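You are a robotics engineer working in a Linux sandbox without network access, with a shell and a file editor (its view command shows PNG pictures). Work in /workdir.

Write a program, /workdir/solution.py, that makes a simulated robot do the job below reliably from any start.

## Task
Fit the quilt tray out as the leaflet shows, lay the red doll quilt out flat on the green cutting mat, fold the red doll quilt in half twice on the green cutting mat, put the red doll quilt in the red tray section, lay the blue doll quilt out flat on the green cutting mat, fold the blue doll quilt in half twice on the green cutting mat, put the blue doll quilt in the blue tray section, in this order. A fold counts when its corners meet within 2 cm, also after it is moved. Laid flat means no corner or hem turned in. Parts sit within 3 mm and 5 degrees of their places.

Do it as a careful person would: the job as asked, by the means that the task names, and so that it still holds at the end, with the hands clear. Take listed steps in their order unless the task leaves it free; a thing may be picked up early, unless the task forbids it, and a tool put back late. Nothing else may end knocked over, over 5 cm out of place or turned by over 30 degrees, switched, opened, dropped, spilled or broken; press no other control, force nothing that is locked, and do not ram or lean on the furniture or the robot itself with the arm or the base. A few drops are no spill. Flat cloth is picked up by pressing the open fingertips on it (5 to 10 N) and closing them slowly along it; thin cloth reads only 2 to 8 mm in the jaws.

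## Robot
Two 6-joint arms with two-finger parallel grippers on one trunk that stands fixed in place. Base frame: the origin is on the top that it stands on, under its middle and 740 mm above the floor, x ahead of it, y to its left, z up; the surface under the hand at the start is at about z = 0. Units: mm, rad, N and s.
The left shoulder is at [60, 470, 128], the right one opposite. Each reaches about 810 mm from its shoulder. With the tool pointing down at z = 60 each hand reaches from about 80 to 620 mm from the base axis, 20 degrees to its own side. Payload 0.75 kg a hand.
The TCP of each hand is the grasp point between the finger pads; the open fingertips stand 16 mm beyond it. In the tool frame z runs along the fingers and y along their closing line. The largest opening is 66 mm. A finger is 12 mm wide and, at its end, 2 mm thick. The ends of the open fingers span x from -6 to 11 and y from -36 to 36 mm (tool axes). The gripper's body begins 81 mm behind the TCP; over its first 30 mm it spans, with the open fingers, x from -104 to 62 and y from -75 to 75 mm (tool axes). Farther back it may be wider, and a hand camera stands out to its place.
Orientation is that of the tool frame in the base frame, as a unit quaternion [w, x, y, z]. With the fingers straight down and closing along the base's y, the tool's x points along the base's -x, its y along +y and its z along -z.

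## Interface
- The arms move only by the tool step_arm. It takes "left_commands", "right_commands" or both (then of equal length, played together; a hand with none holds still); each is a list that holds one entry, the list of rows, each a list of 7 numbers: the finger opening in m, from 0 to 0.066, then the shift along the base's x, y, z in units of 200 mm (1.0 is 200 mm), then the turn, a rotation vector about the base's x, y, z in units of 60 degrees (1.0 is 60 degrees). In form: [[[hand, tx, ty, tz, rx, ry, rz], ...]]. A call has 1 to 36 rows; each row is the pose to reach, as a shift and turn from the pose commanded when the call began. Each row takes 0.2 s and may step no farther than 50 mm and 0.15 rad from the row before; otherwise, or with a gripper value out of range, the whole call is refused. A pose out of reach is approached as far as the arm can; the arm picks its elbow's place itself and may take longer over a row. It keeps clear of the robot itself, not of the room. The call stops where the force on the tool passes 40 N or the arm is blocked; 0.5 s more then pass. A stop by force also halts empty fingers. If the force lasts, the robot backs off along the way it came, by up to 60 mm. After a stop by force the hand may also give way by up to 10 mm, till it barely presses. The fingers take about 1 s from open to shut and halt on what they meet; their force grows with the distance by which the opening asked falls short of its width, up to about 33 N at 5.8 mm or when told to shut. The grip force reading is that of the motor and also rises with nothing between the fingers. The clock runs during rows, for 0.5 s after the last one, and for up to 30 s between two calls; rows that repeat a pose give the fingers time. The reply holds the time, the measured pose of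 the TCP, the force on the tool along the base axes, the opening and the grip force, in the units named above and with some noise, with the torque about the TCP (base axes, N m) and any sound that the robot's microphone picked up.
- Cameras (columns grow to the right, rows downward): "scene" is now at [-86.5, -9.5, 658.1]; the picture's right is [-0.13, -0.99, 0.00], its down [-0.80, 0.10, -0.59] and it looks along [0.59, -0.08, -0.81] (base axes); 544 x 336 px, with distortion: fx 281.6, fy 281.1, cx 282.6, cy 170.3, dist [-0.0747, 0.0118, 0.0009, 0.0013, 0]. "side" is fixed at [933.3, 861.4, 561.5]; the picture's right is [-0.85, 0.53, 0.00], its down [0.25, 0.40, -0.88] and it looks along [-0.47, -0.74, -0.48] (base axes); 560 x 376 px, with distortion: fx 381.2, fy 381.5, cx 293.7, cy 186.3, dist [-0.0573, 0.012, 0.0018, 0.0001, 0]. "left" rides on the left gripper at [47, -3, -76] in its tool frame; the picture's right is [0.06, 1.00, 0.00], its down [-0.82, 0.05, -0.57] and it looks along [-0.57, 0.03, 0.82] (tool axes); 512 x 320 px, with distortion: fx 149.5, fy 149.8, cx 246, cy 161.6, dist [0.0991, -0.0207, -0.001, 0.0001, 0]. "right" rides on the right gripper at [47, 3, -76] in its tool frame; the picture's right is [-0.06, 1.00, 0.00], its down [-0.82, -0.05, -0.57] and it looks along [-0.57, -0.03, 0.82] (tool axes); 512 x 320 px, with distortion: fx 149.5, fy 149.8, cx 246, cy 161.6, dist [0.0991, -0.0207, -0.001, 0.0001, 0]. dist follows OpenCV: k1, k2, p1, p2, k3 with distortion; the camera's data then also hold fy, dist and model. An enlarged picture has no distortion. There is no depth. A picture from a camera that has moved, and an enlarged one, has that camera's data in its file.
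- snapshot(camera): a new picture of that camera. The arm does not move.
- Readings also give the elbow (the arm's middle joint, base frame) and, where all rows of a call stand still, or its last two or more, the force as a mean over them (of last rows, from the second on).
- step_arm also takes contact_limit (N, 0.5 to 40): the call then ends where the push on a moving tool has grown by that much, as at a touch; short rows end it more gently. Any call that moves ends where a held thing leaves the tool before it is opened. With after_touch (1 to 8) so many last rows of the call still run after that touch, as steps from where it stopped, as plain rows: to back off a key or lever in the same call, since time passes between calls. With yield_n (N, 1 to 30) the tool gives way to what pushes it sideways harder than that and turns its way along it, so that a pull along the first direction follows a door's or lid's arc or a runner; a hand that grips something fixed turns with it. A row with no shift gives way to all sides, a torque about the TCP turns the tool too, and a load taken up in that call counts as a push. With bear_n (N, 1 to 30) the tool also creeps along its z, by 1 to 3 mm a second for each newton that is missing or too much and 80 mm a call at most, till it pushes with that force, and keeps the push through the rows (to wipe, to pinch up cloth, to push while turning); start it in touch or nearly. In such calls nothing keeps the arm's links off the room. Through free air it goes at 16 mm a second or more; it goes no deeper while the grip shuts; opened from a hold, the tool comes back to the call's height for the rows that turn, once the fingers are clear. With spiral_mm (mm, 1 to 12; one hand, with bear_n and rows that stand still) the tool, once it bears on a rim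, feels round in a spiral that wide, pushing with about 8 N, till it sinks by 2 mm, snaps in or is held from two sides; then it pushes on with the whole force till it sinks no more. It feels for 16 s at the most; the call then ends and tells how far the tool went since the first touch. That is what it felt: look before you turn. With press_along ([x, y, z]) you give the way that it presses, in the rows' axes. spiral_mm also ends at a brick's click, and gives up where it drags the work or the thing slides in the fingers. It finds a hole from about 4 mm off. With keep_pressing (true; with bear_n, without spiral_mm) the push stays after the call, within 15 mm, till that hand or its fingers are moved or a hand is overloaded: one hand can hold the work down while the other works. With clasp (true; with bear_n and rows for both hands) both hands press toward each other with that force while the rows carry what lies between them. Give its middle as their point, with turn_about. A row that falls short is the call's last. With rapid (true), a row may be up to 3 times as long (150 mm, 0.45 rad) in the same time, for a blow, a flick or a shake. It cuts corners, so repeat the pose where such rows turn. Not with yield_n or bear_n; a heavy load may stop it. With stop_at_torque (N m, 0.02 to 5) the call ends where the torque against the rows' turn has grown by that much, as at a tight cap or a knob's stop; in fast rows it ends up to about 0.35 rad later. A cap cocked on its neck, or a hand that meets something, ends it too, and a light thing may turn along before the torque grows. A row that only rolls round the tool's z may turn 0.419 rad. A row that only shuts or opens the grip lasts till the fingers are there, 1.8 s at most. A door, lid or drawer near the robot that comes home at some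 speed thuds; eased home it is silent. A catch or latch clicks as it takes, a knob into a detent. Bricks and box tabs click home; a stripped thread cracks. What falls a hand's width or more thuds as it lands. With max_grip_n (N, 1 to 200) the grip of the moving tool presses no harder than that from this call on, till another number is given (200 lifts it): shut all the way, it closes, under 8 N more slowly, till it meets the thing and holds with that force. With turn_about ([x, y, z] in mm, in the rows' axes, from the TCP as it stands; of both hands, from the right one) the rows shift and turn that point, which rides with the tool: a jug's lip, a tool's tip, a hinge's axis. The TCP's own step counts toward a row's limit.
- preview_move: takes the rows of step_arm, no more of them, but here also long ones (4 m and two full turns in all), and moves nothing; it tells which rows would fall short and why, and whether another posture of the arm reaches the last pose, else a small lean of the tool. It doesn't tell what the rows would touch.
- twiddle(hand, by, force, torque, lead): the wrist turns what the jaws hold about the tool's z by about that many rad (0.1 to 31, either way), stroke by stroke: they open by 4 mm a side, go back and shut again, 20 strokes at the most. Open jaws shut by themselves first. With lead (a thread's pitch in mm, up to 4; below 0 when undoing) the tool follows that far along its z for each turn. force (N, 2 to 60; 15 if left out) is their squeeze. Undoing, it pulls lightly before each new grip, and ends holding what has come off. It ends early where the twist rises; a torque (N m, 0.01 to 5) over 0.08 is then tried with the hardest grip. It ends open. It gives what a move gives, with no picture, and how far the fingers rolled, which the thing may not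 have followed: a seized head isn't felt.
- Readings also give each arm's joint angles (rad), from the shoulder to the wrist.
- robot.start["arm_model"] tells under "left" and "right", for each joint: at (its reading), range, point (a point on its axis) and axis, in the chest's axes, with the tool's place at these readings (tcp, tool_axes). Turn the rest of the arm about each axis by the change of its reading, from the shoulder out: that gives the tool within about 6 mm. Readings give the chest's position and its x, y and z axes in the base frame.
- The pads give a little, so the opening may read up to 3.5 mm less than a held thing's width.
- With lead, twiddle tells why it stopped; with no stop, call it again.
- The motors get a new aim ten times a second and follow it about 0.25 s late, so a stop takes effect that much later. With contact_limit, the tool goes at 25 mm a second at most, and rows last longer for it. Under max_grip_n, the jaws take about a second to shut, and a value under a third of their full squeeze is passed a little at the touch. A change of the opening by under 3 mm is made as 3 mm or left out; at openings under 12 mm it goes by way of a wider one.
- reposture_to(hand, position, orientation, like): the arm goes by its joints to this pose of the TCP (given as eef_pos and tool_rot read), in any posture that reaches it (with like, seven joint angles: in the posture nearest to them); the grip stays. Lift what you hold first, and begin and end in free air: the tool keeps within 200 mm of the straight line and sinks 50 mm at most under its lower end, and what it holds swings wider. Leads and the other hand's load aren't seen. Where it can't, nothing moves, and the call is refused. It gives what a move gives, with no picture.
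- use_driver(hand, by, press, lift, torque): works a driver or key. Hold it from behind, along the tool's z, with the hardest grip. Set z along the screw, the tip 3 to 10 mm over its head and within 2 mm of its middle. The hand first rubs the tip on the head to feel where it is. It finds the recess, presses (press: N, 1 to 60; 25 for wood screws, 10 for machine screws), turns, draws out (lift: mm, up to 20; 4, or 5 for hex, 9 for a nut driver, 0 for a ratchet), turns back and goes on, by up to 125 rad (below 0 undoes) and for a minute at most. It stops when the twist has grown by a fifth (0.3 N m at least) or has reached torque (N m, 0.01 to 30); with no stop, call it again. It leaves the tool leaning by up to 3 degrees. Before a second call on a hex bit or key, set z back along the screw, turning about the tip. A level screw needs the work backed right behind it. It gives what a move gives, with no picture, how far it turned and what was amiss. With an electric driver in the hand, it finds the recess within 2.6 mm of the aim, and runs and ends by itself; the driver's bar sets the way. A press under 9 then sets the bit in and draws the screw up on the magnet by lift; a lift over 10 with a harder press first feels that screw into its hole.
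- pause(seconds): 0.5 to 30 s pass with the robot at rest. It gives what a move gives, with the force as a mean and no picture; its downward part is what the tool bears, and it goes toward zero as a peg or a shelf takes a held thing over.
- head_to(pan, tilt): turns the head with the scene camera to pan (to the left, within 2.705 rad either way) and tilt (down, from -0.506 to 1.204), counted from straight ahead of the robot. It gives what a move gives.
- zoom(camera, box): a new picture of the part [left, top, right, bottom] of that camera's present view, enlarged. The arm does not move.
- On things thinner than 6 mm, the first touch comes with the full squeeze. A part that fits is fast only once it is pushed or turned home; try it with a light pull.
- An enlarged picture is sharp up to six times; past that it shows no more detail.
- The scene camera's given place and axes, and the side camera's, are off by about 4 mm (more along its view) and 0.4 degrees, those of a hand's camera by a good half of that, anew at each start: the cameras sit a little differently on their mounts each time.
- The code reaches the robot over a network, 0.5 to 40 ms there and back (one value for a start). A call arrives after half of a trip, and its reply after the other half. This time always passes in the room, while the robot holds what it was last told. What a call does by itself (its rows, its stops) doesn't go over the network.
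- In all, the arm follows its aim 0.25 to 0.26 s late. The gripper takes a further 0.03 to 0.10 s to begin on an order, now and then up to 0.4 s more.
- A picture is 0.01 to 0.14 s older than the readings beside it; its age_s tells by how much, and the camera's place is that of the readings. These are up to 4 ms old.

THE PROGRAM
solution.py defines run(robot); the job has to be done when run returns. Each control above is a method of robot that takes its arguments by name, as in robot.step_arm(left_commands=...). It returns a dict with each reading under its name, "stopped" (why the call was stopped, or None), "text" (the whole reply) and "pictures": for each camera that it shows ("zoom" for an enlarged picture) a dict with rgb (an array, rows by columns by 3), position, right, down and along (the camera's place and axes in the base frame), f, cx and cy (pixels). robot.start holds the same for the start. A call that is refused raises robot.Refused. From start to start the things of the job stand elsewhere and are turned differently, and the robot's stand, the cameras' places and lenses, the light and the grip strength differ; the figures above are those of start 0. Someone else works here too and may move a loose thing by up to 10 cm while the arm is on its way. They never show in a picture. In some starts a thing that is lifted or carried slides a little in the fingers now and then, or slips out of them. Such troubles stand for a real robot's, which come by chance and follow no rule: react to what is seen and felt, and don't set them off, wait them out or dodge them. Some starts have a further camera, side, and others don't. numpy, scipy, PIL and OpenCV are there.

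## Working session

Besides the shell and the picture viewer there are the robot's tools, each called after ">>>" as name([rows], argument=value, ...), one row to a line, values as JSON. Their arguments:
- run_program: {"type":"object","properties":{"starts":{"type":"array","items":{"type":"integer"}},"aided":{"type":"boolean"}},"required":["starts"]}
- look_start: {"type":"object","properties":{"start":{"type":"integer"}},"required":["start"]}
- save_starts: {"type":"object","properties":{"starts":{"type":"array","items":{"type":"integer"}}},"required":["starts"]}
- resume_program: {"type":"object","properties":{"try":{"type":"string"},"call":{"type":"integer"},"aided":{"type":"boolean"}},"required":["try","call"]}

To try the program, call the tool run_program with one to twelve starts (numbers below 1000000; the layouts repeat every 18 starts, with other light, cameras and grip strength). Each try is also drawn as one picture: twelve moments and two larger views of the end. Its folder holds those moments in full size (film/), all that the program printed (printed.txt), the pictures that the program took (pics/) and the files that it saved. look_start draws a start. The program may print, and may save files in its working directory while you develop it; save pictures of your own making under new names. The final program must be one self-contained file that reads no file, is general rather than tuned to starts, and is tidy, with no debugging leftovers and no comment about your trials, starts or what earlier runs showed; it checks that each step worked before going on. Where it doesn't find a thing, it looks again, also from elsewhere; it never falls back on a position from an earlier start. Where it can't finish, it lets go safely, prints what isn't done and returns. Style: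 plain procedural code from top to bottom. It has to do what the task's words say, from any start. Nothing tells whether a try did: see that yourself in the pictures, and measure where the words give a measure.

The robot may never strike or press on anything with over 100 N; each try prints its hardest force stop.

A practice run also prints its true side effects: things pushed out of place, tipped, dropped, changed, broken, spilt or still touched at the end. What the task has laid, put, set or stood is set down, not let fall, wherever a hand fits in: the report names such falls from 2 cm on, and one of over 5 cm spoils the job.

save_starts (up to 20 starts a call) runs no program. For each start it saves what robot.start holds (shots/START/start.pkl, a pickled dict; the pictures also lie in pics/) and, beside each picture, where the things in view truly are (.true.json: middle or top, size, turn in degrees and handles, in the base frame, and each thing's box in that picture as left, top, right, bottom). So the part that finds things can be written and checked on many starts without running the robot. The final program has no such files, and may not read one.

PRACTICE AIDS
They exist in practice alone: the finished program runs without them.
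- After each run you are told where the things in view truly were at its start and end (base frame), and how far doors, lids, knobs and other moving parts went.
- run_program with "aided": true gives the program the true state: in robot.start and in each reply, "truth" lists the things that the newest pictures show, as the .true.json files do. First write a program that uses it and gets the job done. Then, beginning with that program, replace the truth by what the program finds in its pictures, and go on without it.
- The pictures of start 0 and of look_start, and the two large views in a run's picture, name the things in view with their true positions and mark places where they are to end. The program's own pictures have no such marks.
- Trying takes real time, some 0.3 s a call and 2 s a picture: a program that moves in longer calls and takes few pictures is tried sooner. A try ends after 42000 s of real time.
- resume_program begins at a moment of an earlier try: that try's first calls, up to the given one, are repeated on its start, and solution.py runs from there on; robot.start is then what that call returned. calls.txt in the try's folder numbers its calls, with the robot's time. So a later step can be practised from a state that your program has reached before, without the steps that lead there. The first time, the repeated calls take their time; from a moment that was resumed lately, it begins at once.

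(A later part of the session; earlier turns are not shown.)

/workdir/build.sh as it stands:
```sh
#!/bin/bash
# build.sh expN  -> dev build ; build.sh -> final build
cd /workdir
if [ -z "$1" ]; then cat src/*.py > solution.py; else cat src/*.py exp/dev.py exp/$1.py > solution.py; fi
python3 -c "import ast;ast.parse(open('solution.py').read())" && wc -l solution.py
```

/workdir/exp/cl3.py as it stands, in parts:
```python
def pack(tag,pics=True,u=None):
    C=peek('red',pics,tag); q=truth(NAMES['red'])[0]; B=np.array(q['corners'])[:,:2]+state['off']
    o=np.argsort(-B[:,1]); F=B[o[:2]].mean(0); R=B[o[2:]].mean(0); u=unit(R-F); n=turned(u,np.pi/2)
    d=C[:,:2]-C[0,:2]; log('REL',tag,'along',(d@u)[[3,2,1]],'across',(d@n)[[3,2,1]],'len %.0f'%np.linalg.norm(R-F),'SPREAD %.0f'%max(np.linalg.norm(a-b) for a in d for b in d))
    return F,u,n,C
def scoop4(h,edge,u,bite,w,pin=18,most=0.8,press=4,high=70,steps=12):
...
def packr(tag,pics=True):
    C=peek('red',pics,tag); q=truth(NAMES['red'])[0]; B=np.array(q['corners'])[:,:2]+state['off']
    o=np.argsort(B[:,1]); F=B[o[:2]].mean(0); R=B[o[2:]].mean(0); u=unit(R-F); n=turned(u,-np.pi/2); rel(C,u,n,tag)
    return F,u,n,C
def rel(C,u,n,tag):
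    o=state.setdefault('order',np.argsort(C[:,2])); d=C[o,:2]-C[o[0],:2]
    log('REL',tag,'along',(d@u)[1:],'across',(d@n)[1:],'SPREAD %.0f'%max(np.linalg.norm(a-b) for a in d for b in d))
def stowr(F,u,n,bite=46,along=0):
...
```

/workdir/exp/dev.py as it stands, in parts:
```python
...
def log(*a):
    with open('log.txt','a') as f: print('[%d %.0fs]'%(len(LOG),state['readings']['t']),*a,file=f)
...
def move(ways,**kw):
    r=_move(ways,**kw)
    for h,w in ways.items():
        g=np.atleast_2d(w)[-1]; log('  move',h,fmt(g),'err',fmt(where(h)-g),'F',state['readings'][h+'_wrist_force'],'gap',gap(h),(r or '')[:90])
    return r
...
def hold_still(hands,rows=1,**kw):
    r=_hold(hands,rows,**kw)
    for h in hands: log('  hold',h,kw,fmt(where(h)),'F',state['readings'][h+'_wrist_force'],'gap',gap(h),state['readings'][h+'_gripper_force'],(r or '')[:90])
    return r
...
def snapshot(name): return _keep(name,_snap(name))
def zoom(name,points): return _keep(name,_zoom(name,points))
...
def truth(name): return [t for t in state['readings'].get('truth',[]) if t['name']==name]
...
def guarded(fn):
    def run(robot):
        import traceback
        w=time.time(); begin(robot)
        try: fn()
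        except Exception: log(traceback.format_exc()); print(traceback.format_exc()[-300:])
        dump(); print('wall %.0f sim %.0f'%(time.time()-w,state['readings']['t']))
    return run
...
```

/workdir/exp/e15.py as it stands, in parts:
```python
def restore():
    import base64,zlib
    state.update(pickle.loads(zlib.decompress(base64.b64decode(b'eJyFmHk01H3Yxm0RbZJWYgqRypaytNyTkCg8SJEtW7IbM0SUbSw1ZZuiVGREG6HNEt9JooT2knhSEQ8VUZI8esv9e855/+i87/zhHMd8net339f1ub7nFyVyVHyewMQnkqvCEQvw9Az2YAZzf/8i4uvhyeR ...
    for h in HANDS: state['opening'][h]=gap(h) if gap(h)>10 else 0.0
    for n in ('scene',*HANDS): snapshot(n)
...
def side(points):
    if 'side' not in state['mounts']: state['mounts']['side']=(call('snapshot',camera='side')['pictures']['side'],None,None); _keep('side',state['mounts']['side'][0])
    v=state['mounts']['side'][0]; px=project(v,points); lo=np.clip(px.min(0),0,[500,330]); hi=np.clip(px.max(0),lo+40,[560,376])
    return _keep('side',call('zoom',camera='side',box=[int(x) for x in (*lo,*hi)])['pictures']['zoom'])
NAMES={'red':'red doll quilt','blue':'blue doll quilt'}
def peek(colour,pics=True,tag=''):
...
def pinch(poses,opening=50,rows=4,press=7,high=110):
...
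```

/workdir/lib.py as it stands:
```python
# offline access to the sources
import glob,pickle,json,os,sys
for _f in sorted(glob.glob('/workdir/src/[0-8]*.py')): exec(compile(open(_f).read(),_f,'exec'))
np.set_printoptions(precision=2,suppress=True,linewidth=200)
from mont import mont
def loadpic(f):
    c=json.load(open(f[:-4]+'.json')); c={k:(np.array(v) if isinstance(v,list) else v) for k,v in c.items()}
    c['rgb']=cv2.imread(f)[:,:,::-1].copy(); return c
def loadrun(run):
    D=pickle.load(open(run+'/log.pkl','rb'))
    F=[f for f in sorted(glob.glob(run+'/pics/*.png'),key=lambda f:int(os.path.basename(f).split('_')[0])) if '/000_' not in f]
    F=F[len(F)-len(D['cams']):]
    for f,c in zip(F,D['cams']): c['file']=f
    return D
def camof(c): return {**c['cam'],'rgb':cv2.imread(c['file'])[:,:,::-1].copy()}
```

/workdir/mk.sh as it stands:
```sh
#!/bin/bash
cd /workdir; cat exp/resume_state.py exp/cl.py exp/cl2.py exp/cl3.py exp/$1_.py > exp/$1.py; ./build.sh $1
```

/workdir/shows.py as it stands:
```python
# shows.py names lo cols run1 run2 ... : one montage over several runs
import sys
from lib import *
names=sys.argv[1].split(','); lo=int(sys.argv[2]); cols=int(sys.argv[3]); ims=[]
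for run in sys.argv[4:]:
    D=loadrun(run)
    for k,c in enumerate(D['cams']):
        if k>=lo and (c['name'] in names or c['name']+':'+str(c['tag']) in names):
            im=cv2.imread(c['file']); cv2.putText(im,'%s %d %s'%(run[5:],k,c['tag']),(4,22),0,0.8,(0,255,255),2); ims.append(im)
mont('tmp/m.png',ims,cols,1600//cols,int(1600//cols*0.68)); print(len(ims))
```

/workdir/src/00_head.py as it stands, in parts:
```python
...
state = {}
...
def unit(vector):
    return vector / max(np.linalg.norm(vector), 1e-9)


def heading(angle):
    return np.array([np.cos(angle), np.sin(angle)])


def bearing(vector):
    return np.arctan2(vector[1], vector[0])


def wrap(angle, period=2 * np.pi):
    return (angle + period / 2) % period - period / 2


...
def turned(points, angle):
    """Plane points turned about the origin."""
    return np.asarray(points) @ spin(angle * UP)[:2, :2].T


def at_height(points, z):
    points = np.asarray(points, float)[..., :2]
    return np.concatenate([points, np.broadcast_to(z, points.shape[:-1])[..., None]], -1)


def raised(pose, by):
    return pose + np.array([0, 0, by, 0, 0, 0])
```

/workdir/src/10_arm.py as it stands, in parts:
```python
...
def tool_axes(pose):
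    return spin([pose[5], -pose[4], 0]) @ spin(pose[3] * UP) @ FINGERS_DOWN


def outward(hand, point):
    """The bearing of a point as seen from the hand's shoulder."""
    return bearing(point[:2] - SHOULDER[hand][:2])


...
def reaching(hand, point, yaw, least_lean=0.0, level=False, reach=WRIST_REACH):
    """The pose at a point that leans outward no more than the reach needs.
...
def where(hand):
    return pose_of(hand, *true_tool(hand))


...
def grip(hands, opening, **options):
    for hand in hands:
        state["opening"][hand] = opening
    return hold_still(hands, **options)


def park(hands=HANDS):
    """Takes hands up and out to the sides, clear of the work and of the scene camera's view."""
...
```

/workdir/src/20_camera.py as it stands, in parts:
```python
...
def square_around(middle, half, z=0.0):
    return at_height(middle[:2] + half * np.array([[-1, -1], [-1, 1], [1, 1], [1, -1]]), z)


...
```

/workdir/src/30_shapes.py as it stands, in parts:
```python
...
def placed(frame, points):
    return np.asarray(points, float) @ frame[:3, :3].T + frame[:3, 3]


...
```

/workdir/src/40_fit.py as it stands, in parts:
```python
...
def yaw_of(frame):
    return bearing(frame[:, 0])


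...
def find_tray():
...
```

```bash
cd /workdir; grep 'PEEK\|REL\|outer\|closed\|stopped\|Error' runs/025_start0/log.txt | cut -c1-150; python3 shows.py side 3 5 runs/025_start0
```

```text
[4 214s] PEEK flat [[217, -117, 3], [232, 179, 4], [508, 165, 3], [492, -132, 3]] sides [296.4 276.4 297.4 275.4] open 1.0 top 7.0 {}
[9 224s]   closed [3.7, 3.9] None
[11 227s] PEEK fold1 mid [[222, -118, 3], [236, 180, 4], [324, 180, 86], [301, -108, 87]] sides [298.3 120.3 288.9 115.7] open 0.52 top 98.0 {}
[13 229s] PEEK fold1 held [[223, -118, 3], [234, 179, 4], [265, 189, 21], [244, -105, 25]] sides [297.2  36.7 294.8  33.1] open 0.51 top 34.0 {}
[19 237s] PEEK fold1 [[223, -118, 3], [234, 179, 3], [238, 191, 16], [211, -104, 16]] sides [297.2  18.1 296.2  22.6] open 0.52 top 20.0 {}
[22 244s]   outer [-16.6  -2. ]
[24 246s]   closed gap 4.1 outer [22.1 10.7] [-4.3, -4.9, 11.4] None
[28 249s] PEEK fold2 mid [[243, 73, 105], [234, 179, 3], [238, 191, 16], [229, 92, 106]] sides [147.4  18.1 134.1  23.6] open 0.3 top 111.0 {}
[31 251s] PEEK fold2 held [[248, 152, 39], [234, 180, 3], [237, 191, 10], [237, 171, 41]] sides [47.7 13.4 36.9 22. ] open 0.26 top 45.0 {}
[34 252s] PEEK fold2 open [[249, 167, 38], [235, 179, 3], [238, 190, 10], [240, 186, 29]] sides [39.6 13.4 19.5 22.9] open 0.27 top 47.0 {}
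[38 259s] PEEK fold2 [[250, 175, 28], [235, 179, 3], [238, 190, 9], [240, 191, 14]] sides [29.4 12.9  5.5 23.5] open 0.27 top 46.0 {}
[38 259s] REL fold2 along [11.2 12.3 -3.1] across [ 2.3  4.3 15.2] SPREAD 19
[44 267s]   outer [-15.8  -2. ]
[46 271s]   closed gap 15.5 outer [36.9  1.4] [-3.1, -5.9, 3.5] None
[48 271s] PEEK pinched [[251, 176, 28], [236, 180, 3], [238, 192, 8], [240, 193, 14]] sides [29.4 13.2  6.4 24.6] open 0.24 top 48.0 {}
[48 271s] REL pinched along [12.1 13.3 -2.8] across [ 1.   2.9 15.3] SPREAD 21
[51 274s] PEEK hang [[246, 136, 116], [253, 71, 81], [245, 87, 84], [240, 118, 90]] sides [74.2 18.1 32.  32.2] open 0.12 top 231.0 {}
[54 278s] PEEK over [[212.0, -307.0, 141.0], [250.0, -366.0, 104.0], [242.0, -355.0, 106.0], [227.0, -328.0, 113.0]] [267.0, -325.0, 188.0] 257.0
[54 278s] REL over along [11.5 39.4 61.3] across [ -7.3 -20.5 -34.2] SPREAD 70
[57 282s] PEEK down [[209.0, -311.0, 33.0], [250.0, -363.0, 8.0], [240.0, -354.0, 11.0], [222.0, -327.0, 9.0]] [268.0, -370.0, 29.0] 61.0
[57 282s] REL down along [ 9.6 37.7 54.5] across [ -9.4 -25.7 -37.6] SPREAD 66
[60 287s] PEEK open [[209.0, -298.0, 34.0], [249.0, -354.0, 8.0], [240.0, -344.0, 12.0], [219.0, -323.0, 9.0]] [268.0, -363.0, 27.0] 54.0
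[60 287s] REL open along [10.6 32.8 58.4] across [ -8.3 -28.  -36.4] SPREAD 69
[64 292s] PEEK stowed [[209.0, -298.0, 34.0], [249.0, -355.0, 8.0], [240.0, -345.0, 11.0], [219.0, -323.0, 9.0]] [268.0, -365.0, 26.0] 49.0
[64 292s] REL stowed along [10.6 33.8 59.4] across [ -8.3 -27.9 -36.3] SPREAD 70
15
```

View /workdir/tmp/m.png

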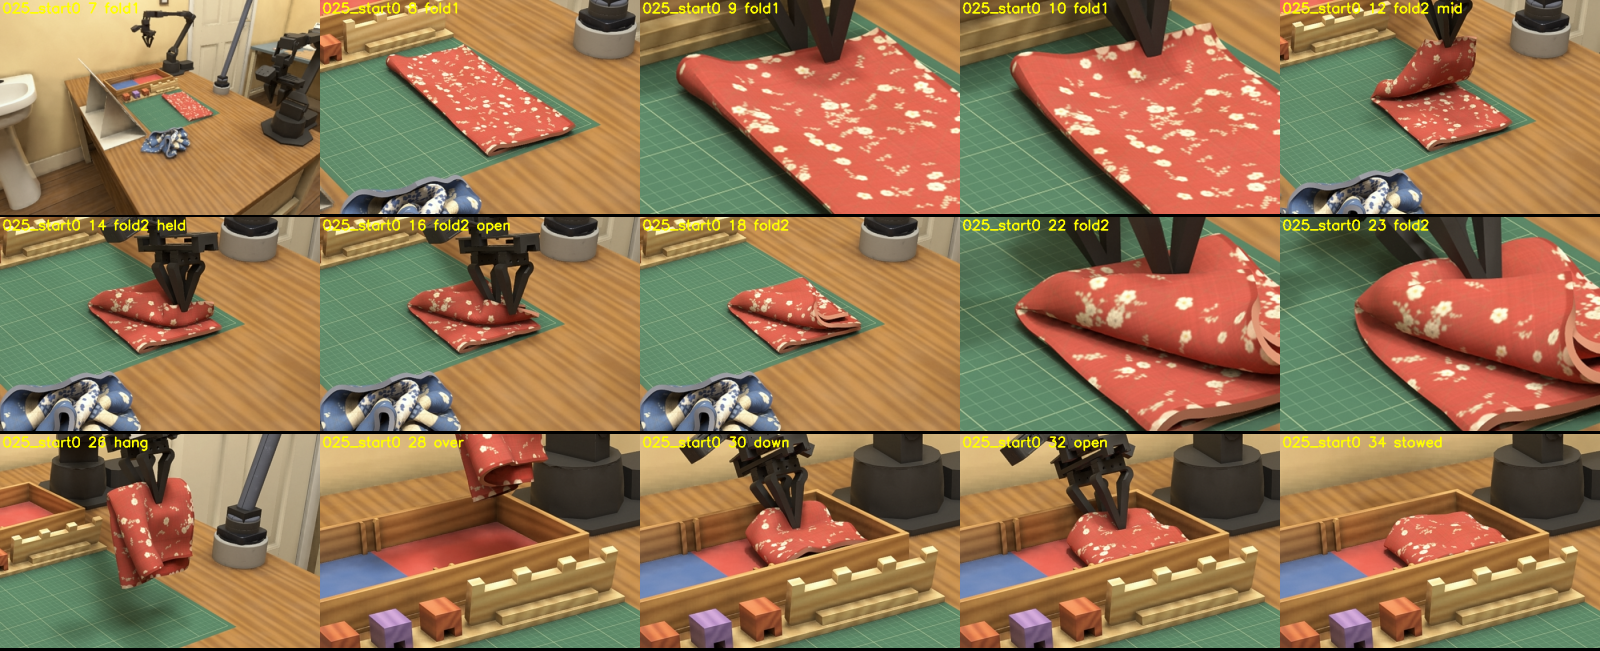

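```bash
cd /workdir; sed -n 135,139p runs/025_start0/calls.txt; cat >> exp/cl3.py <<'E'
def fold2t(C,arc,short=28,bite=26,along=70,pics=(2,4,6)):
    o=np.argsort(C[:,1]); R=C[o[:2],:2].mean(0); L=C[o[2:],:2].mean(0); u=unit(L-R); n=turned(u,-np.pi/2)
    h='right'; G=scoop4(h,R+n*along,u,bite,40,pin=11,most=0.45,steps=8); p=G[:2]; yaw=G[3]
    for k,(f,z) in enumerate(arc):
        t_=L+n*along-u*short; q=reaching(h,at_height(p*(1-f)+t_*f,8+24*f+z*np.linalg.norm(p-t_)),yaw,reach=590)
        if f<0.3: q[4:]=u*0.45*(1-f/0.3)
        move({h:q},step=20)
        if k in pics: C=peek('red',tag='fold2 %d'%k); L=C[o[2:],:2].mean(0)
    peek('red',tag='fold2 held')
    grip([h],34)
    now=where(h); move({h:[reaching(h,now[:3]+[*(u*15),20],yaw,reach=590),reaching(h,now[:3]+[*(u*15),70],yaw,reach=590)]},step=12)
    park()
E
cat > exp/e17_.py <<'E'
def main():
    restore(); C=peek('red',False,'fold1')
    fold2t(C,((0.04,0.14),(0.18,0.36),(0.42,0.56),(0.62,0.62),(0.8,0.48),(0.93,0.28),(1.0,0.1),(1,0)),pics=(1,3,5))
    F,u,n,C=packr('fold2'); stowr(F,u,n)
run=guarded(main)
E
./mk.sh e17
```

```text
135 231.6 s step_arm
136 236.9 s step_arm
137 236.9 s zoom
138 237.0 s snapshot
139 237.0 s zoom
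1418 solution.py
```

>>> resume_program(try="runs/025_start0", call=137, aided=true)

```text
start 0: the program ran to its end; ended at 297 s after 58 calls; force stops 0; side effects: none; picture: runs/026_start0/film.png
truly, at the start (base frame, mm): oak quilt tray middle [379.0, -368.0, 25.0], turned -87.0 degrees; tray divider middle [290.0, -195.0, 36.0], turned 0.0 degrees; cedar block middle [420.0, -195.0, 24.0], turned 0.0 degrees; lavender block middle [480.0, -195.0, 24.0], turned 0.0 degrees; cedar block middle [540.0, -195.0, 24.0], turned 0.0 degrees; red doll quilt middle [298.0, 268.0, 20.0], its own corners [[296.0, 264.0, 3.0], [377.0, 326.0, 10.0], [418.0, 199.0, 22.0], [221.0, 178.0, 3.0]], 35% lying open; green cutting mat top [380.0, 0.0, 0.0], turned -90.0 degrees; red tray section top [275.0, -373.0, 6.0], turned -87.0 degrees; blue doll quilt middle [548.0, 261.0, 22.0], its own corners [[460.0, 265.0, 3.0], [576.0, 327.0, 3.0], [668.0, 245.0, 9.0], [546.0, 264.0, 74.0]], 28% lying open; blue tray section top [483.0, -362.0, 6.0], turned -87.0 degrees; fittings holder middle [375.0, -195.0, 10.0], turned -90.0 degrees
truly, at the end (base frame, mm): oak quilt tray middle [379.0, -368.0, 25.0], turned -87.0 degrees; tray divider middle [291.0, -190.0, 36.0], turned 0.0 degrees; cedar block middle [420.0, -195.0, 24.0], turned 0.0 degrees; lavender block middle [480.0, -195.0, 24.0], turned 0.0 degrees; cedar block middle [540.0, -195.0, 24.0], turned 0.0 degrees; red doll quilt middle [269.0, -378.0, 23.0], its own corners [[197.0, -306.0, 17.0], [214.0, -390.0, 8.0], [198.0, -378.0, 9.0], [194.0, -303.0, 9.0]], 28% lying open; green cutting mat top [380.0, 0.0, 0.0], turned -90.0 degrees; red tray section top [275.0, -373.0,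 6.0], turned -87.0 degrees; blue doll quilt middle [548.0, 261.0, 22.0], its own corners [[460.0, 265.0, 3.0], [576.0, 327.0, 3.0], [668.0, 245.0, 9.0], [546.0, 264.0, 74.0]], 28% lying open; blue tray section top [483.0, -362.0, 6.0], turned -87.0 degrees; fittings holder middle [375.0, -195.0, 10.0], turned -90.0 degrees
wall 638 sim 297
```

```bash
cd /workdir; grep 'PEEK fold\|REL\|outer\|closed\|stopped\|Error' runs/026_start0/log.txt | cut -c1-150; python3 shows.py side 6 5 runs/026_start0
```

```text
[4 237s] PEEK fold1 [[223, -118, 3], [234, 179, 3], [238, 191, 16], [211, -104, 16]] sides [297.2  18.1 296.2  22.6] open 0.52 top 20.0 {}
[7 244s]   outer [-16.3  -2.1]
[10 246s]   closed gap 4.2 outer [21.3 11.2] [-1.8, -2.4, 11.5] None
[15 249s] PEEK fold2 1 [[233, -60, 106], [234, 179, 3], [238, 191, 16], [218, -37, 109]] sides [260.3  18.1 247.   27.6] open 0.42 top 118.0 {}
[19 252s] PEEK fold2 3 [[242, 47, 171], [234, 179, 3], [238, 191, 15], [226, 70, 170]] sides [213.8  17.4 197.   28. ] open 0.26 top 184.0 {}
[23 254s] PEEK fold2 5 [[249, 121, 93], [234, 179, 3], [237, 191, 12], [232, 136, 95]] sides [108.1  15.3  99.7  22.8] open 0.23 top 115.0 {}
[27 256s] PEEK fold2 held [[257, 131, 33], [234, 179, 3], [236, 191, 9], [237, 175, 49]] sides [61.1 13.6 43.1 50.9] open 0.23 top 59.0 {}
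[32 264s] PEEK fold2 [[268, 233, 9], [234, 179, 3], [237, 191, 9], [262, 247, 3]] sides [64.1 13.7 61.6 16.4] open 0.32 top 27.0 {}
[32 264s] REL fold2 along [71.9 59.2 12.3] across [15.3 23.7  0.8] SPREAD 74
[38 272s]   outer [-15.1  -2.2]
[40 276s]   closed gap 10.9 outer [39.2  3.5] [-4.2, -6.0, 2.9] None
[42 276s] REL pinched along [72.4 59.7 12.4] across [14.7 22.4  0.5] SPREAD 74
[48 283s] REL over along [34.  55.1 34.8] across [  1.2   0.5 -10.8] SPREAD 55
[51 287s] REL down along [88.1 82.9 12. ] across [-14.4 -11.8 -15.3] SPREAD 89
[54 293s] REL open along [88.1 83.9 12. ] across [-14.4 -11.7 -15.3] SPREAD 89
[58 297s] REL stowed along [88.1 84.9 13. ] across [-14.4 -11.6 -15.2] SPREAD 89
13
```

View /workdir/tmp/m.png

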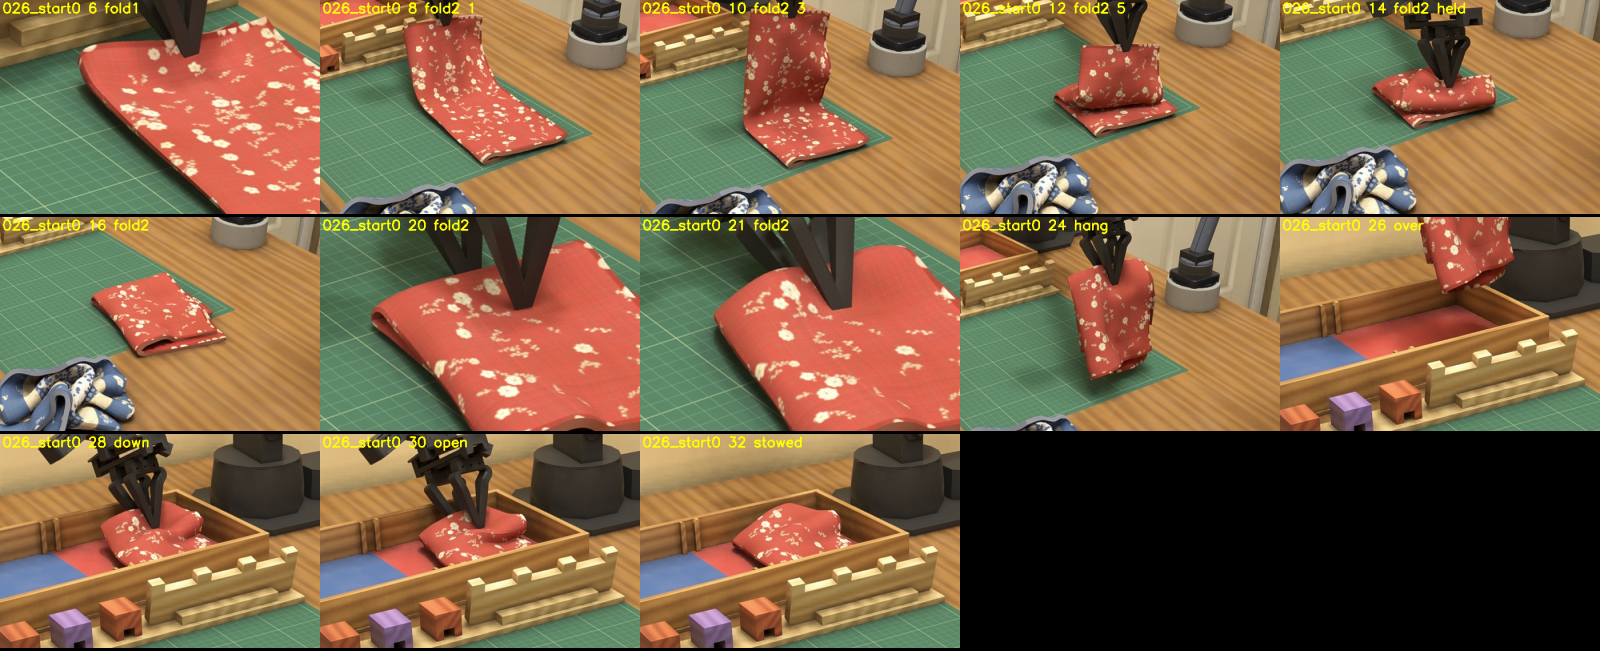

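```bash
cd /workdir; cat >> exp/cl3.py <<'E'
def stowc(C,u,n,g=3,lean_end=-0.2,opening=26):
    find_tray(); T=state['tray']; h='right'; d=unit(n-u); K=C[:,:2].mean(0); G=np.r_[K+d*27,0,bearing(d),0,0]
    pinch({h:G},66,6,press=4); rel(peek('red',False,'pinched'),u,n,'pinched')
    mid=placed(T,[-104,0,0])[:2]; corner=placed(T,[-195,-98,0])[:2]; ex,ey=heading(yaw_of(T)),heading(yaw_of(T)+np.pi/2); v=unit(ex+ey); yaw=bearing(v); log('corner',corner)
    move({h:[np.r_[G[:2]+d*s,z,G[3],d*l] for s,z,l in ((5,40,0),(30,110,0.1),(70,180,0.2),(80,265,0.2))]},step=20)
    def pk(tag,close=False):
        state['tag']=tag; zoom('scene',square_around(mid,150)); side(square_around(corner+v*50,70,30) if close else square_around(mid,150,60)); q=truth(NAMES['red'])
        if q: C=np.array(q[0]['own_corners']); log('PEEK',tag,(C-np.r_[corner-state['off'],0]).round().tolist(),q[0]['top_z']); rel(C,-ey,ex,tag)
    p=corner+v*(27+g*1.414); q=p+v*24
    move({h:np.r_[q+v*170,265,yaw,v*0.2]},step=25,rest=2); pk('over')
    move({h:[np.r_[q+v*s,z,yaw,v*l] for s,z,l in ((170,192,0.2),(135,176,0.3),(85,150,0.35),(40,110,0.3),(12,65,0.2),(0,28,0.1))]},step=15,rest=1); pk('down')
    move({h:np.r_[p,16,yaw,v*lean_end]},step=8,rest=1); pk('dragged',True)
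    grip([h],opening); pk('open',True)
    move({h:[np.r_[where(h)[:3]-70*tool_axes(where(h))[:,2],where(h)[3:]]]},step=10); snapshot(h); park(); pk('stowed',True); pk('stowed')
E
cat > exp/e18_.py <<'E'
def main():
    restore(); F,u,n,C=pack('start',False); stowc(C,u,n)
run=guarded(main)
E
./mk.sh e18
```

```text
1430 solution.py
```

>>> resume_program(try="runs/016_start0", call=159, aided=true)

```text
start 0: the program ran to its end; ended at 294 s after 33 calls; force stops 0; side effects: none; picture: runs/027_start0/film.png
truly, at the start (base frame, mm): oak quilt tray middle [379.0, -368.0, 25.0], turned -87.0 degrees; tray divider middle [290.0, -195.0, 36.0], turned 0.0 degrees; cedar block middle [420.0, -195.0, 24.0], turned 0.0 degrees; lavender block middle [480.0, -195.0, 24.0], turned 0.0 degrees; cedar block middle [540.0, -195.0, 24.0], turned 0.0 degrees; red doll quilt middle [298.0, 268.0, 20.0], its own corners [[296.0, 264.0, 3.0], [377.0, 326.0, 10.0], [418.0, 199.0, 22.0], [221.0, 178.0, 3.0]], 35% lying open; green cutting mat top [380.0, 0.0, 0.0], turned -90.0 degrees; red tray section top [275.0, -373.0, 6.0], turned -87.0 degrees; blue doll quilt middle [548.0, 261.0, 22.0], its own corners [[460.0, 265.0, 3.0], [576.0, 327.0, 3.0], [668.0, 245.0, 9.0], [546.0, 264.0, 74.0]], 28% lying open; blue tray section top [483.0, -362.0, 6.0], turned -87.0 degrees; fittings holder middle [375.0, -195.0, 10.0], turned -90.0 degrees
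truly, at the end (base frame, mm): oak quilt tray middle [377.0, -368.0, 25.0], turned -87.0 degrees; tray divider middle [290.0, -195.0, 36.0], turned 0.0 degrees; cedar block middle [420.0, -195.0, 24.0], turned 0.0 degrees; lavender block middle [480.0, -195.0, 24.0], turned 0.0 degrees; cedar block middle [540.0, -195.0, 24.0], turned 0.0 degrees; red doll quilt middle [250.0, -403.0, 26.0], its own corners [[190.0, -463.0, 13.0], [193.0, -456.0, 68.0], [203.0, -475.0, 64.0], [190.0, -473.0, 39.0]], 23% lying open; green cutting mat top [380.0, 0.0, 0.0], turned -90.0 degrees; red tray section top [273.0, -374.0, 6.0], turned -87.0 degrees; blue doll quilt middle [548.0, 261.0, 22.0], its own corners [[460.0, 265.0, 3.0], [576.0, 327.0, 3.0], [668.0, 245.0, 9.0], [546.0, 264.0, 74.0]], 28% lying open; blue tray section top [481.0, -363.0, 6.0], turned -87.0 degrees; fittings holder middle [375.0, -195.0, 10.0], turned -90.0 degrees
wall 334 sim 294
```

```bash
cd /workdir; grep 'PEEK\|REL\|outer\|closed\|stopped\|Error' runs/027_start0/log.txt | cut -c1-150; python3 shows.py side,right,scene:stowed 6 5 runs/027_start0
```

```text
[4 263s] PEEK start [[226, -109, 3], [224, -93, 21], [219, -111, 14], [214, -105, 7]] sides [24.2 19.9 10.5 13.3] open 0.27 top 40.0 {}
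[4 263s] REL start along [ -2.7   2.8 -15.7] across [-12.4  -6.7  -3.7] len 145 SPREAD 19
[11 274s]   closed right (248.9 -90.2 4.2 | 37.8 0.3 0.0) gap 9.4 [0.1, -2.9, 4.6] None
[12 274s] PEEK pinched [[223, -102, 4], [237, -95, 40], [223, -107, 23], [221, -102, 23]] sides [39.3 25.1  5.4 19.1] open 0.22 top 44.0 {}
[12 274s] REL pinched along [ 5.   0.2 -8.5] across [ 0.6 -2.  13.1] SPREAD 18
[17 281s] PEEK over [[122.0, 151.0, 263.0], [130.0, 156.0, 302.0], [121.0, 144.0, 282.0], [118.0, 149.0, 282.0]] 307.0
[17 281s] REL over along [ 6.9  1.7 -4.5] across [-1.4 -4.1  8.3] SPREAD 15
[20 286s] PEEK down [[5.0, 25.0, 28.0], [16.0, 33.0, 65.0], [6.0, 20.0, 47.0], [3.0, 24.0, 47.0]] 73.0
[20 286s] REL down along [ 5.1  0.9 -7.3] across [ 0.7 -2.1 11.5] SPREAD 16
[23 287s] PEEK dragged [[-4.0, 8.0, 23.0], [13.0, 24.0, 56.0], [2.0, 7.0, 44.0], [-2.0, 11.0, 43.0]] 58.0
[23 287s] REL dragged along [  1.4  -2.9 -14.9] across [ 5.9  2.2 18. ] SPREAD 23
[26 288s] PEEK open [[-2.0, 12.0, 17.0], [13.0, 20.0, 51.0], [1.0, 5.0, 41.0], [-0.0, 5.0, 35.0]] 62.0
[26 288s] REL open along [ 7.2  7.1 -7. ] across [ 2.5  1.6 15.5] SPREAD 20
[31 294s] PEEK stowed [[-5.0, 14.0, 13.0], [-2.0, 21.0, 68.0], [8.0, 2.0, 64.0], [-5.0, 4.0, 39.0]] 68.0
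[31 294s] REL stowed along [12.8 10.  -6.8] across [12.2 -0.6  3.4] SPREAD 21
[33 294s] PEEK stowed [[-5.0, 14.0, 13.0], [-2.0, 21.0, 68.0], [8.0, 2.0, 64.0], [-5.0, 4.0, 39.0]] 68.0
[33 294s] REL stowed along [12.8 10.  -6.8] across [12.2 -0.6  3.4] SPREAD 21
10
```

View /workdir/tmp/m.png

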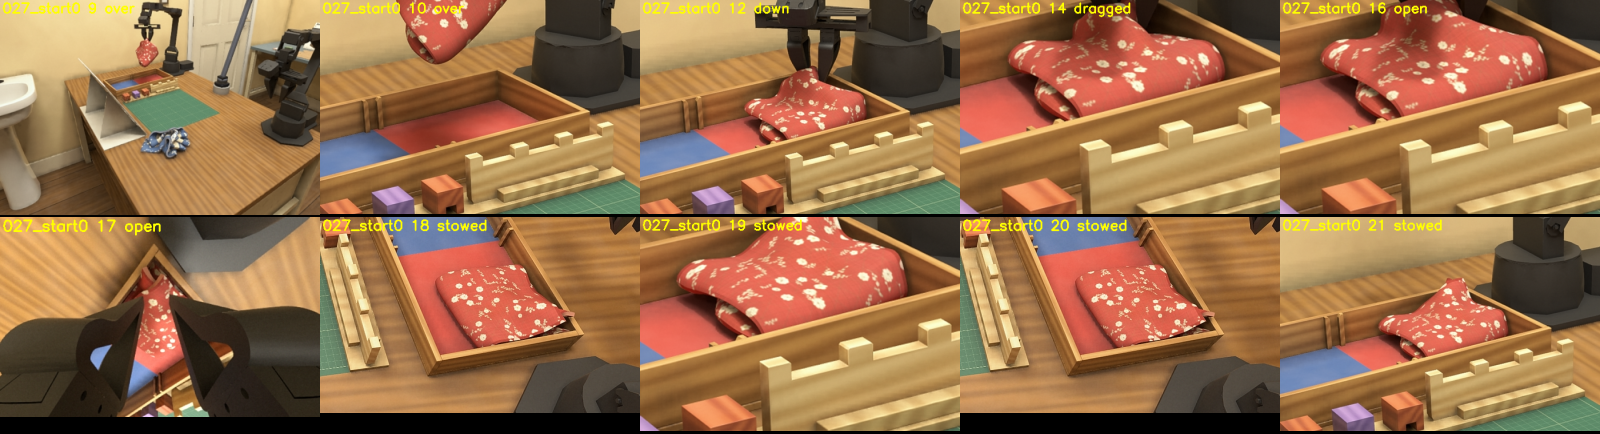

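```bash
cd /workdir; tail -2 runs/022_start0/calls.txt; cat > exp/e19_.py <<'E'
def tap(C,u,n,depth,along=18,z=2):
    """u: outward normal of the edge, n: along the edge away from the corner"""
    h='right'; K=C[:,:2].mean(0); far=((C[:,:2]-K)@u).max(); p=K+n*along
    yaw=outward(h,p)+wrap(bearing(u)-outward(h,p),np.pi); P=lambda s,z:np.r_[p+u*s,z,yaw,0,0]
    move({h:[raised(where(h),max(0,60-where(h)[2])),P(far+16,60),P(far+16,20)]}); move({h:P(far+16,z+3)},step=8)
    hold_still([h],4,bear_n=2,press_along=[0,0,-1]); z=where(h)[2]+2.5
    move({h:P(far+6-depth,z)},step=5,rest=1); pack('tap in',False); side(square_around(K,45,10))
    move({h:[P(far+14-depth,z+3),P(far+18-depth,60)]},step=10); return pack('tap out',False)
def main():
    restore(); F,u,n,C=pack('start',False); grip(['right'],12)
    F,u,n,C=tap(C,u,n,16); F,u,n,C=tap(C,u,n,22)
    F,u,n,C=tap(C,-n,-u,14)
    pack('end')
run=guarded(main)
E
./mk.sh e19
```

```text
181 290.6 s zoom
182 290.6 s zoom
1441 solution.py
```

>>> resume_program(try="runs/022_start0", call=180, aided=true)

```text
start 0: the program ran to its end; ended at 319 s after 32 calls; force stops 0; side effects: none; picture: runs/028_start0/film.png
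truly, at the start (base frame, mm): oak quilt tray middle [379.0, -368.0, 25.0], turned -87.0 degrees; tray divider middle [290.0, -195.0, 36.0], turned 0.0 degrees; cedar block middle [420.0, -195.0, 24.0], turned 0.0 degrees; lavender block middle [480.0, -195.0, 24.0], turned 0.0 degrees; cedar block middle [540.0, -195.0, 24.0], turned 0.0 degrees; red doll quilt middle [298.0, 268.0, 20.0], its own corners [[296.0, 264.0, 3.0], [377.0, 326.0, 10.0], [418.0, 199.0, 22.0], [221.0, 178.0, 3.0]], 35% lying open; green cutting mat top [380.0, 0.0, 0.0], turned -90.0 degrees; red tray section top [275.0, -373.0, 6.0], turned -87.0 degrees; blue doll quilt middle [548.0, 261.0, 22.0], its own corners [[460.0, 265.0, 3.0], [576.0, 327.0, 3.0], [668.0, 245.0, 9.0], [546.0, 264.0, 74.0]], 28% lying open; blue tray section top [483.0, -362.0, 6.0], turned -87.0 degrees; fittings holder middle [375.0, -195.0, 10.0], turned -90.0 degrees
truly, at the end (base frame, mm): oak quilt tray middle [379.0, -368.0, 25.0], turned -87.0 degrees; tray divider middle [290.0, -195.0, 36.0], turned 0.0 degrees; cedar block middle [420.0, -195.0, 24.0], turned 0.0 degrees; lavender block middle [480.0, -195.0, 24.0], turned 0.0 degrees; cedar block middle [540.0, -195.0, 24.0], turned 0.0 degrees; red doll quilt middle [291.0, -51.0, 17.0], its own corners [[219.0, -98.0, 3.0], [216.0, -96.0, 26.0], [219.0, -118.0, 18.0], [215.0, -110.0, 15.0]], 25% lying open; green cutting mat top [380.0, 0.0, 0.0], turned -90.0 degrees; red tray section top [275.0, -373.0, 6.0], turned -87.0 degrees; blue doll quilt middle [548.0, 261.0, 22.0], its own corners [[460.0, 265.0, 3.0], [576.0, 327.0, 3.0], [668.0, 245.0, 9.0], [546.0, 264.0, 74.0]], 28% lying open; blue tray section top [483.0, -362.0, 6.0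], turned -87.0 degrees; fittings holder middle [375.0, -195.0, 10.0], turned -90.0 degrees
wall 110 sim 319
```

```bash
cd /workdir; grep 'PEEK\|REL\|outer\|closed\|stopped\|Error' runs/028_start0/log.txt | cut -c1-110; python3 shows.py side 5 4 runs/028_start0
```

```text
[4 291s] PEEK start [[217, -99, 3], [211, -99, 24], [213, -120, 14], [211, -115, 11]] sides [21.8 23.3  6.2 18
[4 291s] REL start along [16.9 21.4  1.2] across [-2.6  0.4 -5.9] len 138 SPREAD 21
[10 299s] PEEK tap in [[218, -100, 3], [209, -92, 32], [217, -100, 16], [210, -101, 9]] sides [31.4 19.6  9.9 
[10 299s] REL tap in along [ 2.9  0.2 -5.5] across [ -7.5  -1.  -10.7] len 130 SPREAD 12
[14 301s] PEEK tap out [[216, -99, 3], [210, -98, 26], [214, -117, 18], [210, -112, 12]] sides [23.8 21.   8.8
[14 301s] REL tap out along [14.  18.   0.4] across [-2.9  2.1 -6.1] len 135 SPREAD 19
[19 307s] PEEK tap in [[218, -92, 7], [212, -81, 37], [219, -89, 20], [214, -90, 15]] sides [32.5 20.   7.1  9
[19 307s] REL tap in along [-0.9 -3.2 -9.1] across [-4.4  0.2 -8.7] len 127 SPREAD 13
[22 309s] PEEK tap out [[216, -92, 3], [210, -94, 26], [214, -113, 19], [210, -105, 13]] sides [23.9 20.6 10.8
[22 309s] REL tap out along [14.  20.9  3.3] across [-2.9  2.8 -5.4] len 137 SPREAD 21
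[27 317s] PEEK tap in [[219, -97, 4], [227, -94, 30], [220, -115, 20], [217, -105, 16]] sides [27.4 24.3 11.2 
[27 317s] REL tap in along [ 8.2 17.4 -4.5] across [-0.4  4.6  7.2] len 137 SPREAD 22
[30 319s] PEEK tap out [[217, -97, 3], [214, -95, 26], [217, -117, 18], [213, -109, 15]] sides [23.3 23.6  9.4
[30 319s] REL tap out along [12.6 19.6 -1.3] across [-1.4  4.1 -3.3] len 138 SPREAD 22
[32 319s] PEEK end [[217, -97, 3], [214, -95, 26], [217, -117, 18], [213, -109, 15]] sides [23.3 23.6  9.4 17.
[32 319s] REL end along [12.6 19.6 -1.3] across [-1.4  4.1 -3.3] len 138 SPREAD 22
5
```

```bash
cd /workdir; cat >> exp/cl3.py <<'E'
def stowd(C,u,n,gu=14,gn=17,opening=44):
    find_tray(); T=state['tray']; h='right'; d=unit(n-u); K=C[:,:2].mean(0); G=np.r_[K+d*27,0,bearing(d),0,0]
    pinch({h:G},66,6,press=4); rel(peek('red',False,'pinched'),u,n,'pinched')
    mid=placed(T,[-104,0,0])[:2]; corner=placed(T,[-195,-98,0])[:2]; ex,ey=heading(yaw_of(T)),heading(yaw_of(T)+np.pi/2); v=unit(ex+ey); yaw=bearing(v); log('corner',corner)
    move({h:[np.r_[G[:2]+d*s,z,G[3],d*l] for s,z,l in ((5,40,0),(30,110,0.1),(70,180,0.2),(80,265,0.2))]},step=20)
    def pk(tag,pics=True):
        state['tag']=tag; zoom('scene',square_around(mid,150)); q=truth(NAMES['red'])
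        if pics: side(square_around(mid,110,30))
        if q: C=np.array(q[0]['own_corners']); D=C-np.r_[corner-state['off'],0]; B=np.array(q[0]['corners'])[:,:2]+state['off']-corner; log('PEEK',tag,np.c_[D[:,:2]@ex,D[:,:2]@ey,D[:,2]].round().astype(int).tolist(),'extent',(B@ex).max().round(),(B@ey).max().round(),q[0]['top_z']); rel(C,-ey,ex,tag)
        return (B@ey).max()
    p=corner+v*27+ex*gn+ey*gu; q=p+v*8
    move({h:np.r_[q+v*170,265,yaw,v*0.2]},step=25,rest=1)
    move({h:[np.r_[q+v*s,z,yaw,v*l] for s,z,l in ((170,192,0.2),(135,176,0.3),(85,150,0.35),(40,110,0.3),(12,65,0.2),(-8,20,0.0))]},step=15,rest=1); pk('down',False)
    grip([h],opening); pk('open',False)
    move({h:raised(where(h),70)},step=10); park(); back=pk('stowed')
    return pk,corner,ex,ey,back
def jog(pk,corner,ex,ey,start,ends):
    h='right'; state['opening'][h]=56; P=lambda s,z,l=0.12:np.r_[corner+ex*88+ey*s,z,bearing(ey),-ey*0+ey*l]
    move({h:[P(start,110),P(start,60)]}); move({h:P(start,11)},step=8,rest=1); snapshot(h)
    for e in ends:
        move({h:P(e,11)},step=5,rest=1); pk('push %d'%e,False)
        move({h:P(e+18,12)},step=5,rest=1); pk('eased %d'%e,False)
    move({h:P(e+18,90)},step=12); park(); pk('end')
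E
cat > exp/e20_.py <<'E'
def main():
    restore(); F,u,n,C=pack('start',False); pk,corner,ex,ey,back=stowd(C,u,n)
    jog(pk,corner,ex,ey,181,(152,144,136))
run=guarded(main)
E
./mk.sh e20
```

```text
1454 solution.py
```

>>> resume_program(try="runs/016_start0", call=159, aided=true)

```text
start 0: the program ran to its end; ended at 313 s after 42 calls; force stops 0; side effects: none; picture: runs/029_start0/film.png
truly, at the start (base frame, mm): oak quilt tray middle [379.0, -368.0, 25.0], turned -87.0 degrees; tray divider middle [290.0, -195.0, 36.0], turned 0.0 degrees; cedar block middle [420.0, -195.0, 24.0], turned 0.0 degrees; lavender block middle [480.0, -195.0, 24.0], turned 0.0 degrees; cedar block middle [540.0, -195.0, 24.0], turned 0.0 degrees; red doll quilt middle [298.0, 268.0, 20.0], its own corners [[296.0, 264.0, 3.0], [377.0, 326.0, 10.0], [418.0, 199.0, 22.0], [221.0, 178.0, 3.0]], 35% lying open; green cutting mat top [380.0, 0.0, 0.0], turned -90.0 degrees; red tray section top [275.0, -373.0, 6.0], turned -87.0 degrees; blue doll quilt middle [548.0, 261.0, 22.0], its own corners [[460.0, 265.0, 3.0], [576.0, 327.0, 3.0], [668.0, 245.0, 9.0], [546.0, 264.0, 74.0]], 28% lying open; blue tray section top [483.0, -362.0, 6.0], turned -87.0 degrees; fittings holder middle [375.0, -195.0, 10.0], turned -90.0 degrees
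truly, at the end (base frame, mm): oak quilt tray middle [373.0, -368.0, 25.0], turned -87.0 degrees; tray divider middle [290.0, -195.0, 36.0], turned 0.0 degrees; cedar block middle [420.0, -195.0, 24.0], turned 0.0 degrees; lavender block middle [480.0, -195.0, 24.0], turned 0.0 degrees; cedar block middle [540.0, -195.0, 24.0], turned 0.0 degrees; red doll quilt middle [260.0, -398.0, 25.0], its own corners [[249.0, -319.0, 9.0], [184.0, -454.0, 42.0], [185.0, -468.0, 32.0], [184.0, -451.0, 28.0]], 23% lying open; green cutting mat top [380.0, 0.0, 0.0], turned -90.0 degrees; red tray section top [269.0, -373.0, 6.0], turned -87.0 degrees; blue doll quilt middle [548.0, 261.0, 22.0], its own corners [[460.0, 265.0, 3.0], [576.0, 327.0, 3.0], [668.0, 245.0, 9.0], [546.0, 264.0, 74.0]], 28% lying open; blue tray section top [477.0, -364.0, 6.0], turned -87.0 degrees; fittings holder middle [375.0, -195.0, 10.0], turned -90.0 degrees
wall 420 sim 313
```

```bash
cd /workdir; grep 'PEEK\|REL\|outer\|closed\|stopped\|Error' runs/029_start0/log.txt | cut -c1-125|tail -n +4; python3 shows.py side,right,scene:stowed,scene:end 6 3 runs/029_start0
```

```text
[12 273s] PEEK pinched [[222, -104, 2], [237, -95, 40], [225, -107, 25], [221, -103, 22]] sides [41.8 22.6  6.4 20. ] open 0.
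[12 273s] REL pinched along [ -0.9   2.7 -10.6] across [-1.1  3.3 13.9] SPREAD 18
[16 285s] PEEK down [[68, 179, 9], [16, 30, 58], [6, 16, 43], [2, 17, 39]] extent 149.0 179.0 60.0
[16 285s] REL down along [161.1 162.4 149. ] across [-66.4 -62.5 -52.6] SPREAD 174
[18 286s] PEEK open [[64, 180, 9], [8, 31, 51], [2, 16, 38], [0, 21, 34]] extent 146.0 146.0 55.0
[18 286s] REL open along [159.2 163.4 148.7] across [-64.3 -62.5 -56.6] SPREAD 175
[23 291s] PEEK stowed [[63, 180, 9], [-5, 37, 41], [-8, 22, 29], [-9, 33, 29]] extent 144.0 146.0 55.0
[23 291s] REL stowed along [146.7 157.8 142.9] across [-72.5 -71.2 -68.2] SPREAD 173
[28 299s] PEEK push 152 [[70, 165, 9], [-8, 30, 41], [-9, 15, 31], [-9, 30, 29]] extent 146.0 136.0 60.0
[28 299s] REL push 152 along [135.3 150.3 135.3] across [-78.8 -78.7 -77.8] SPREAD 170
[30 300s] PEEK eased 152 [[68, 168, 9], [-8, 30, 40], [-9, 15, 31], [-9, 30, 29]] extent 147.0 138.0 56.0
[30 300s] REL eased 152 along [137.4 152.4 137.5] across [-76.9 -76.8 -75.9] SPREAD 171
[32 302s] PEEK push 144 [[68, 156, 9], [-10, 25, 41], [-10, 10, 32], [-9, 27, 28]] extent 144.0 129.0 60.0
[32 302s] REL push 144 along [129.3 146.4 131.3] across [-77.4 -77.5 -77.5] SPREAD 166
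[34 304s] PEEK eased 144 [[66, 159, 9], [-10, 25, 41], [-9, 11, 32], [-9, 27, 28]] extent 145.0 132.0 56.0
[34 304s] REL eased 144 along [131.5 147.5 133.5] across [-75.5 -75.5 -75.6] SPREAD 166
[36 306s] PEEK push 136 [[68, 151, 9], [-10, 24, 42], [-10, 10, 32], [-9, 26, 28]] extent 143.0 125.0 64.0
[36 306s] REL push 136 along [125.3 141.4 127.3] across [-77.1 -77.1 -77.3] SPREAD 161
[38 307s] PEEK eased 136 [[64, 155, 9], [-10, 24, 42], [-10, 10, 32], [-9, 27, 28]] extent 146.0 131.0 57.0
[38 307s] REL eased 136 along [127.6 144.6 130.6] across [-73.3 -73.3 -73.5] SPREAD 162
[42 313s] PEEK end [[64, 155, 9], [-10, 24, 42], [-10, 10, 32], [-9, 27, 28]] extent 146.0 131.0 57.0
[42 313s] REL end along [127.6 144.6 130.6] across [-73.3 -73.3 -73.5] SPREAD 162
6
```

```bash
cd /workdir && grep -v pic runs/029_start0/log.txt | sed -n 9,22p | grep 'move\|hold\|corner' | cut -c1-170
```

```text
[12 273s] corner [ 193.4 -476.9]
[13 277s]   move right (304.6 -38.0 265.0 | 38.7 8.9 7.2) err (-2.5 7.5 -0.8 | 0.7 0.1 0.3) F [-4.8, -10.8, -7.7] gap 6.6 
[14 280s]   move right (344.9 -307.9 265.0 | 48.6 7.6 8.6) err (-0.9 -1.3 4.1 | -0.7 -0.8 0.5) F [4.8, 3.9, 2.5] gap 6.6 
[15 285s]   move right (227.3 -441.5 20.0 | 48.6 0.0 0.0) err (-4.6 0.2 2.5 | 0.7 0.1 0.4) F [0.6, -0.3, 3.8] gap 6.6 
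[17 286s]   hold right {} (225.1 -440.7 22.8 | 49.8 0.5 0.6) F [2.0, 2.3, 7.4] gap 41.1 0.1 
[19 288s]   move right (225.1 -440.7 92.8 | 49.8 0.5 0.6) err (2.4 -0.3 2.1 | -0.3 0.3 -0.2) F [1.0, -0.1, -4.2] gap 43.5 
[20 291s]   move right (250.0 -490.0 200.0 | 0.0 0.0 0.0) err (0.1 1.2 -2.7 | -0.0 -0.5 0.2) F [-2.3, 0.2, -3.7] gap 43.5 
```

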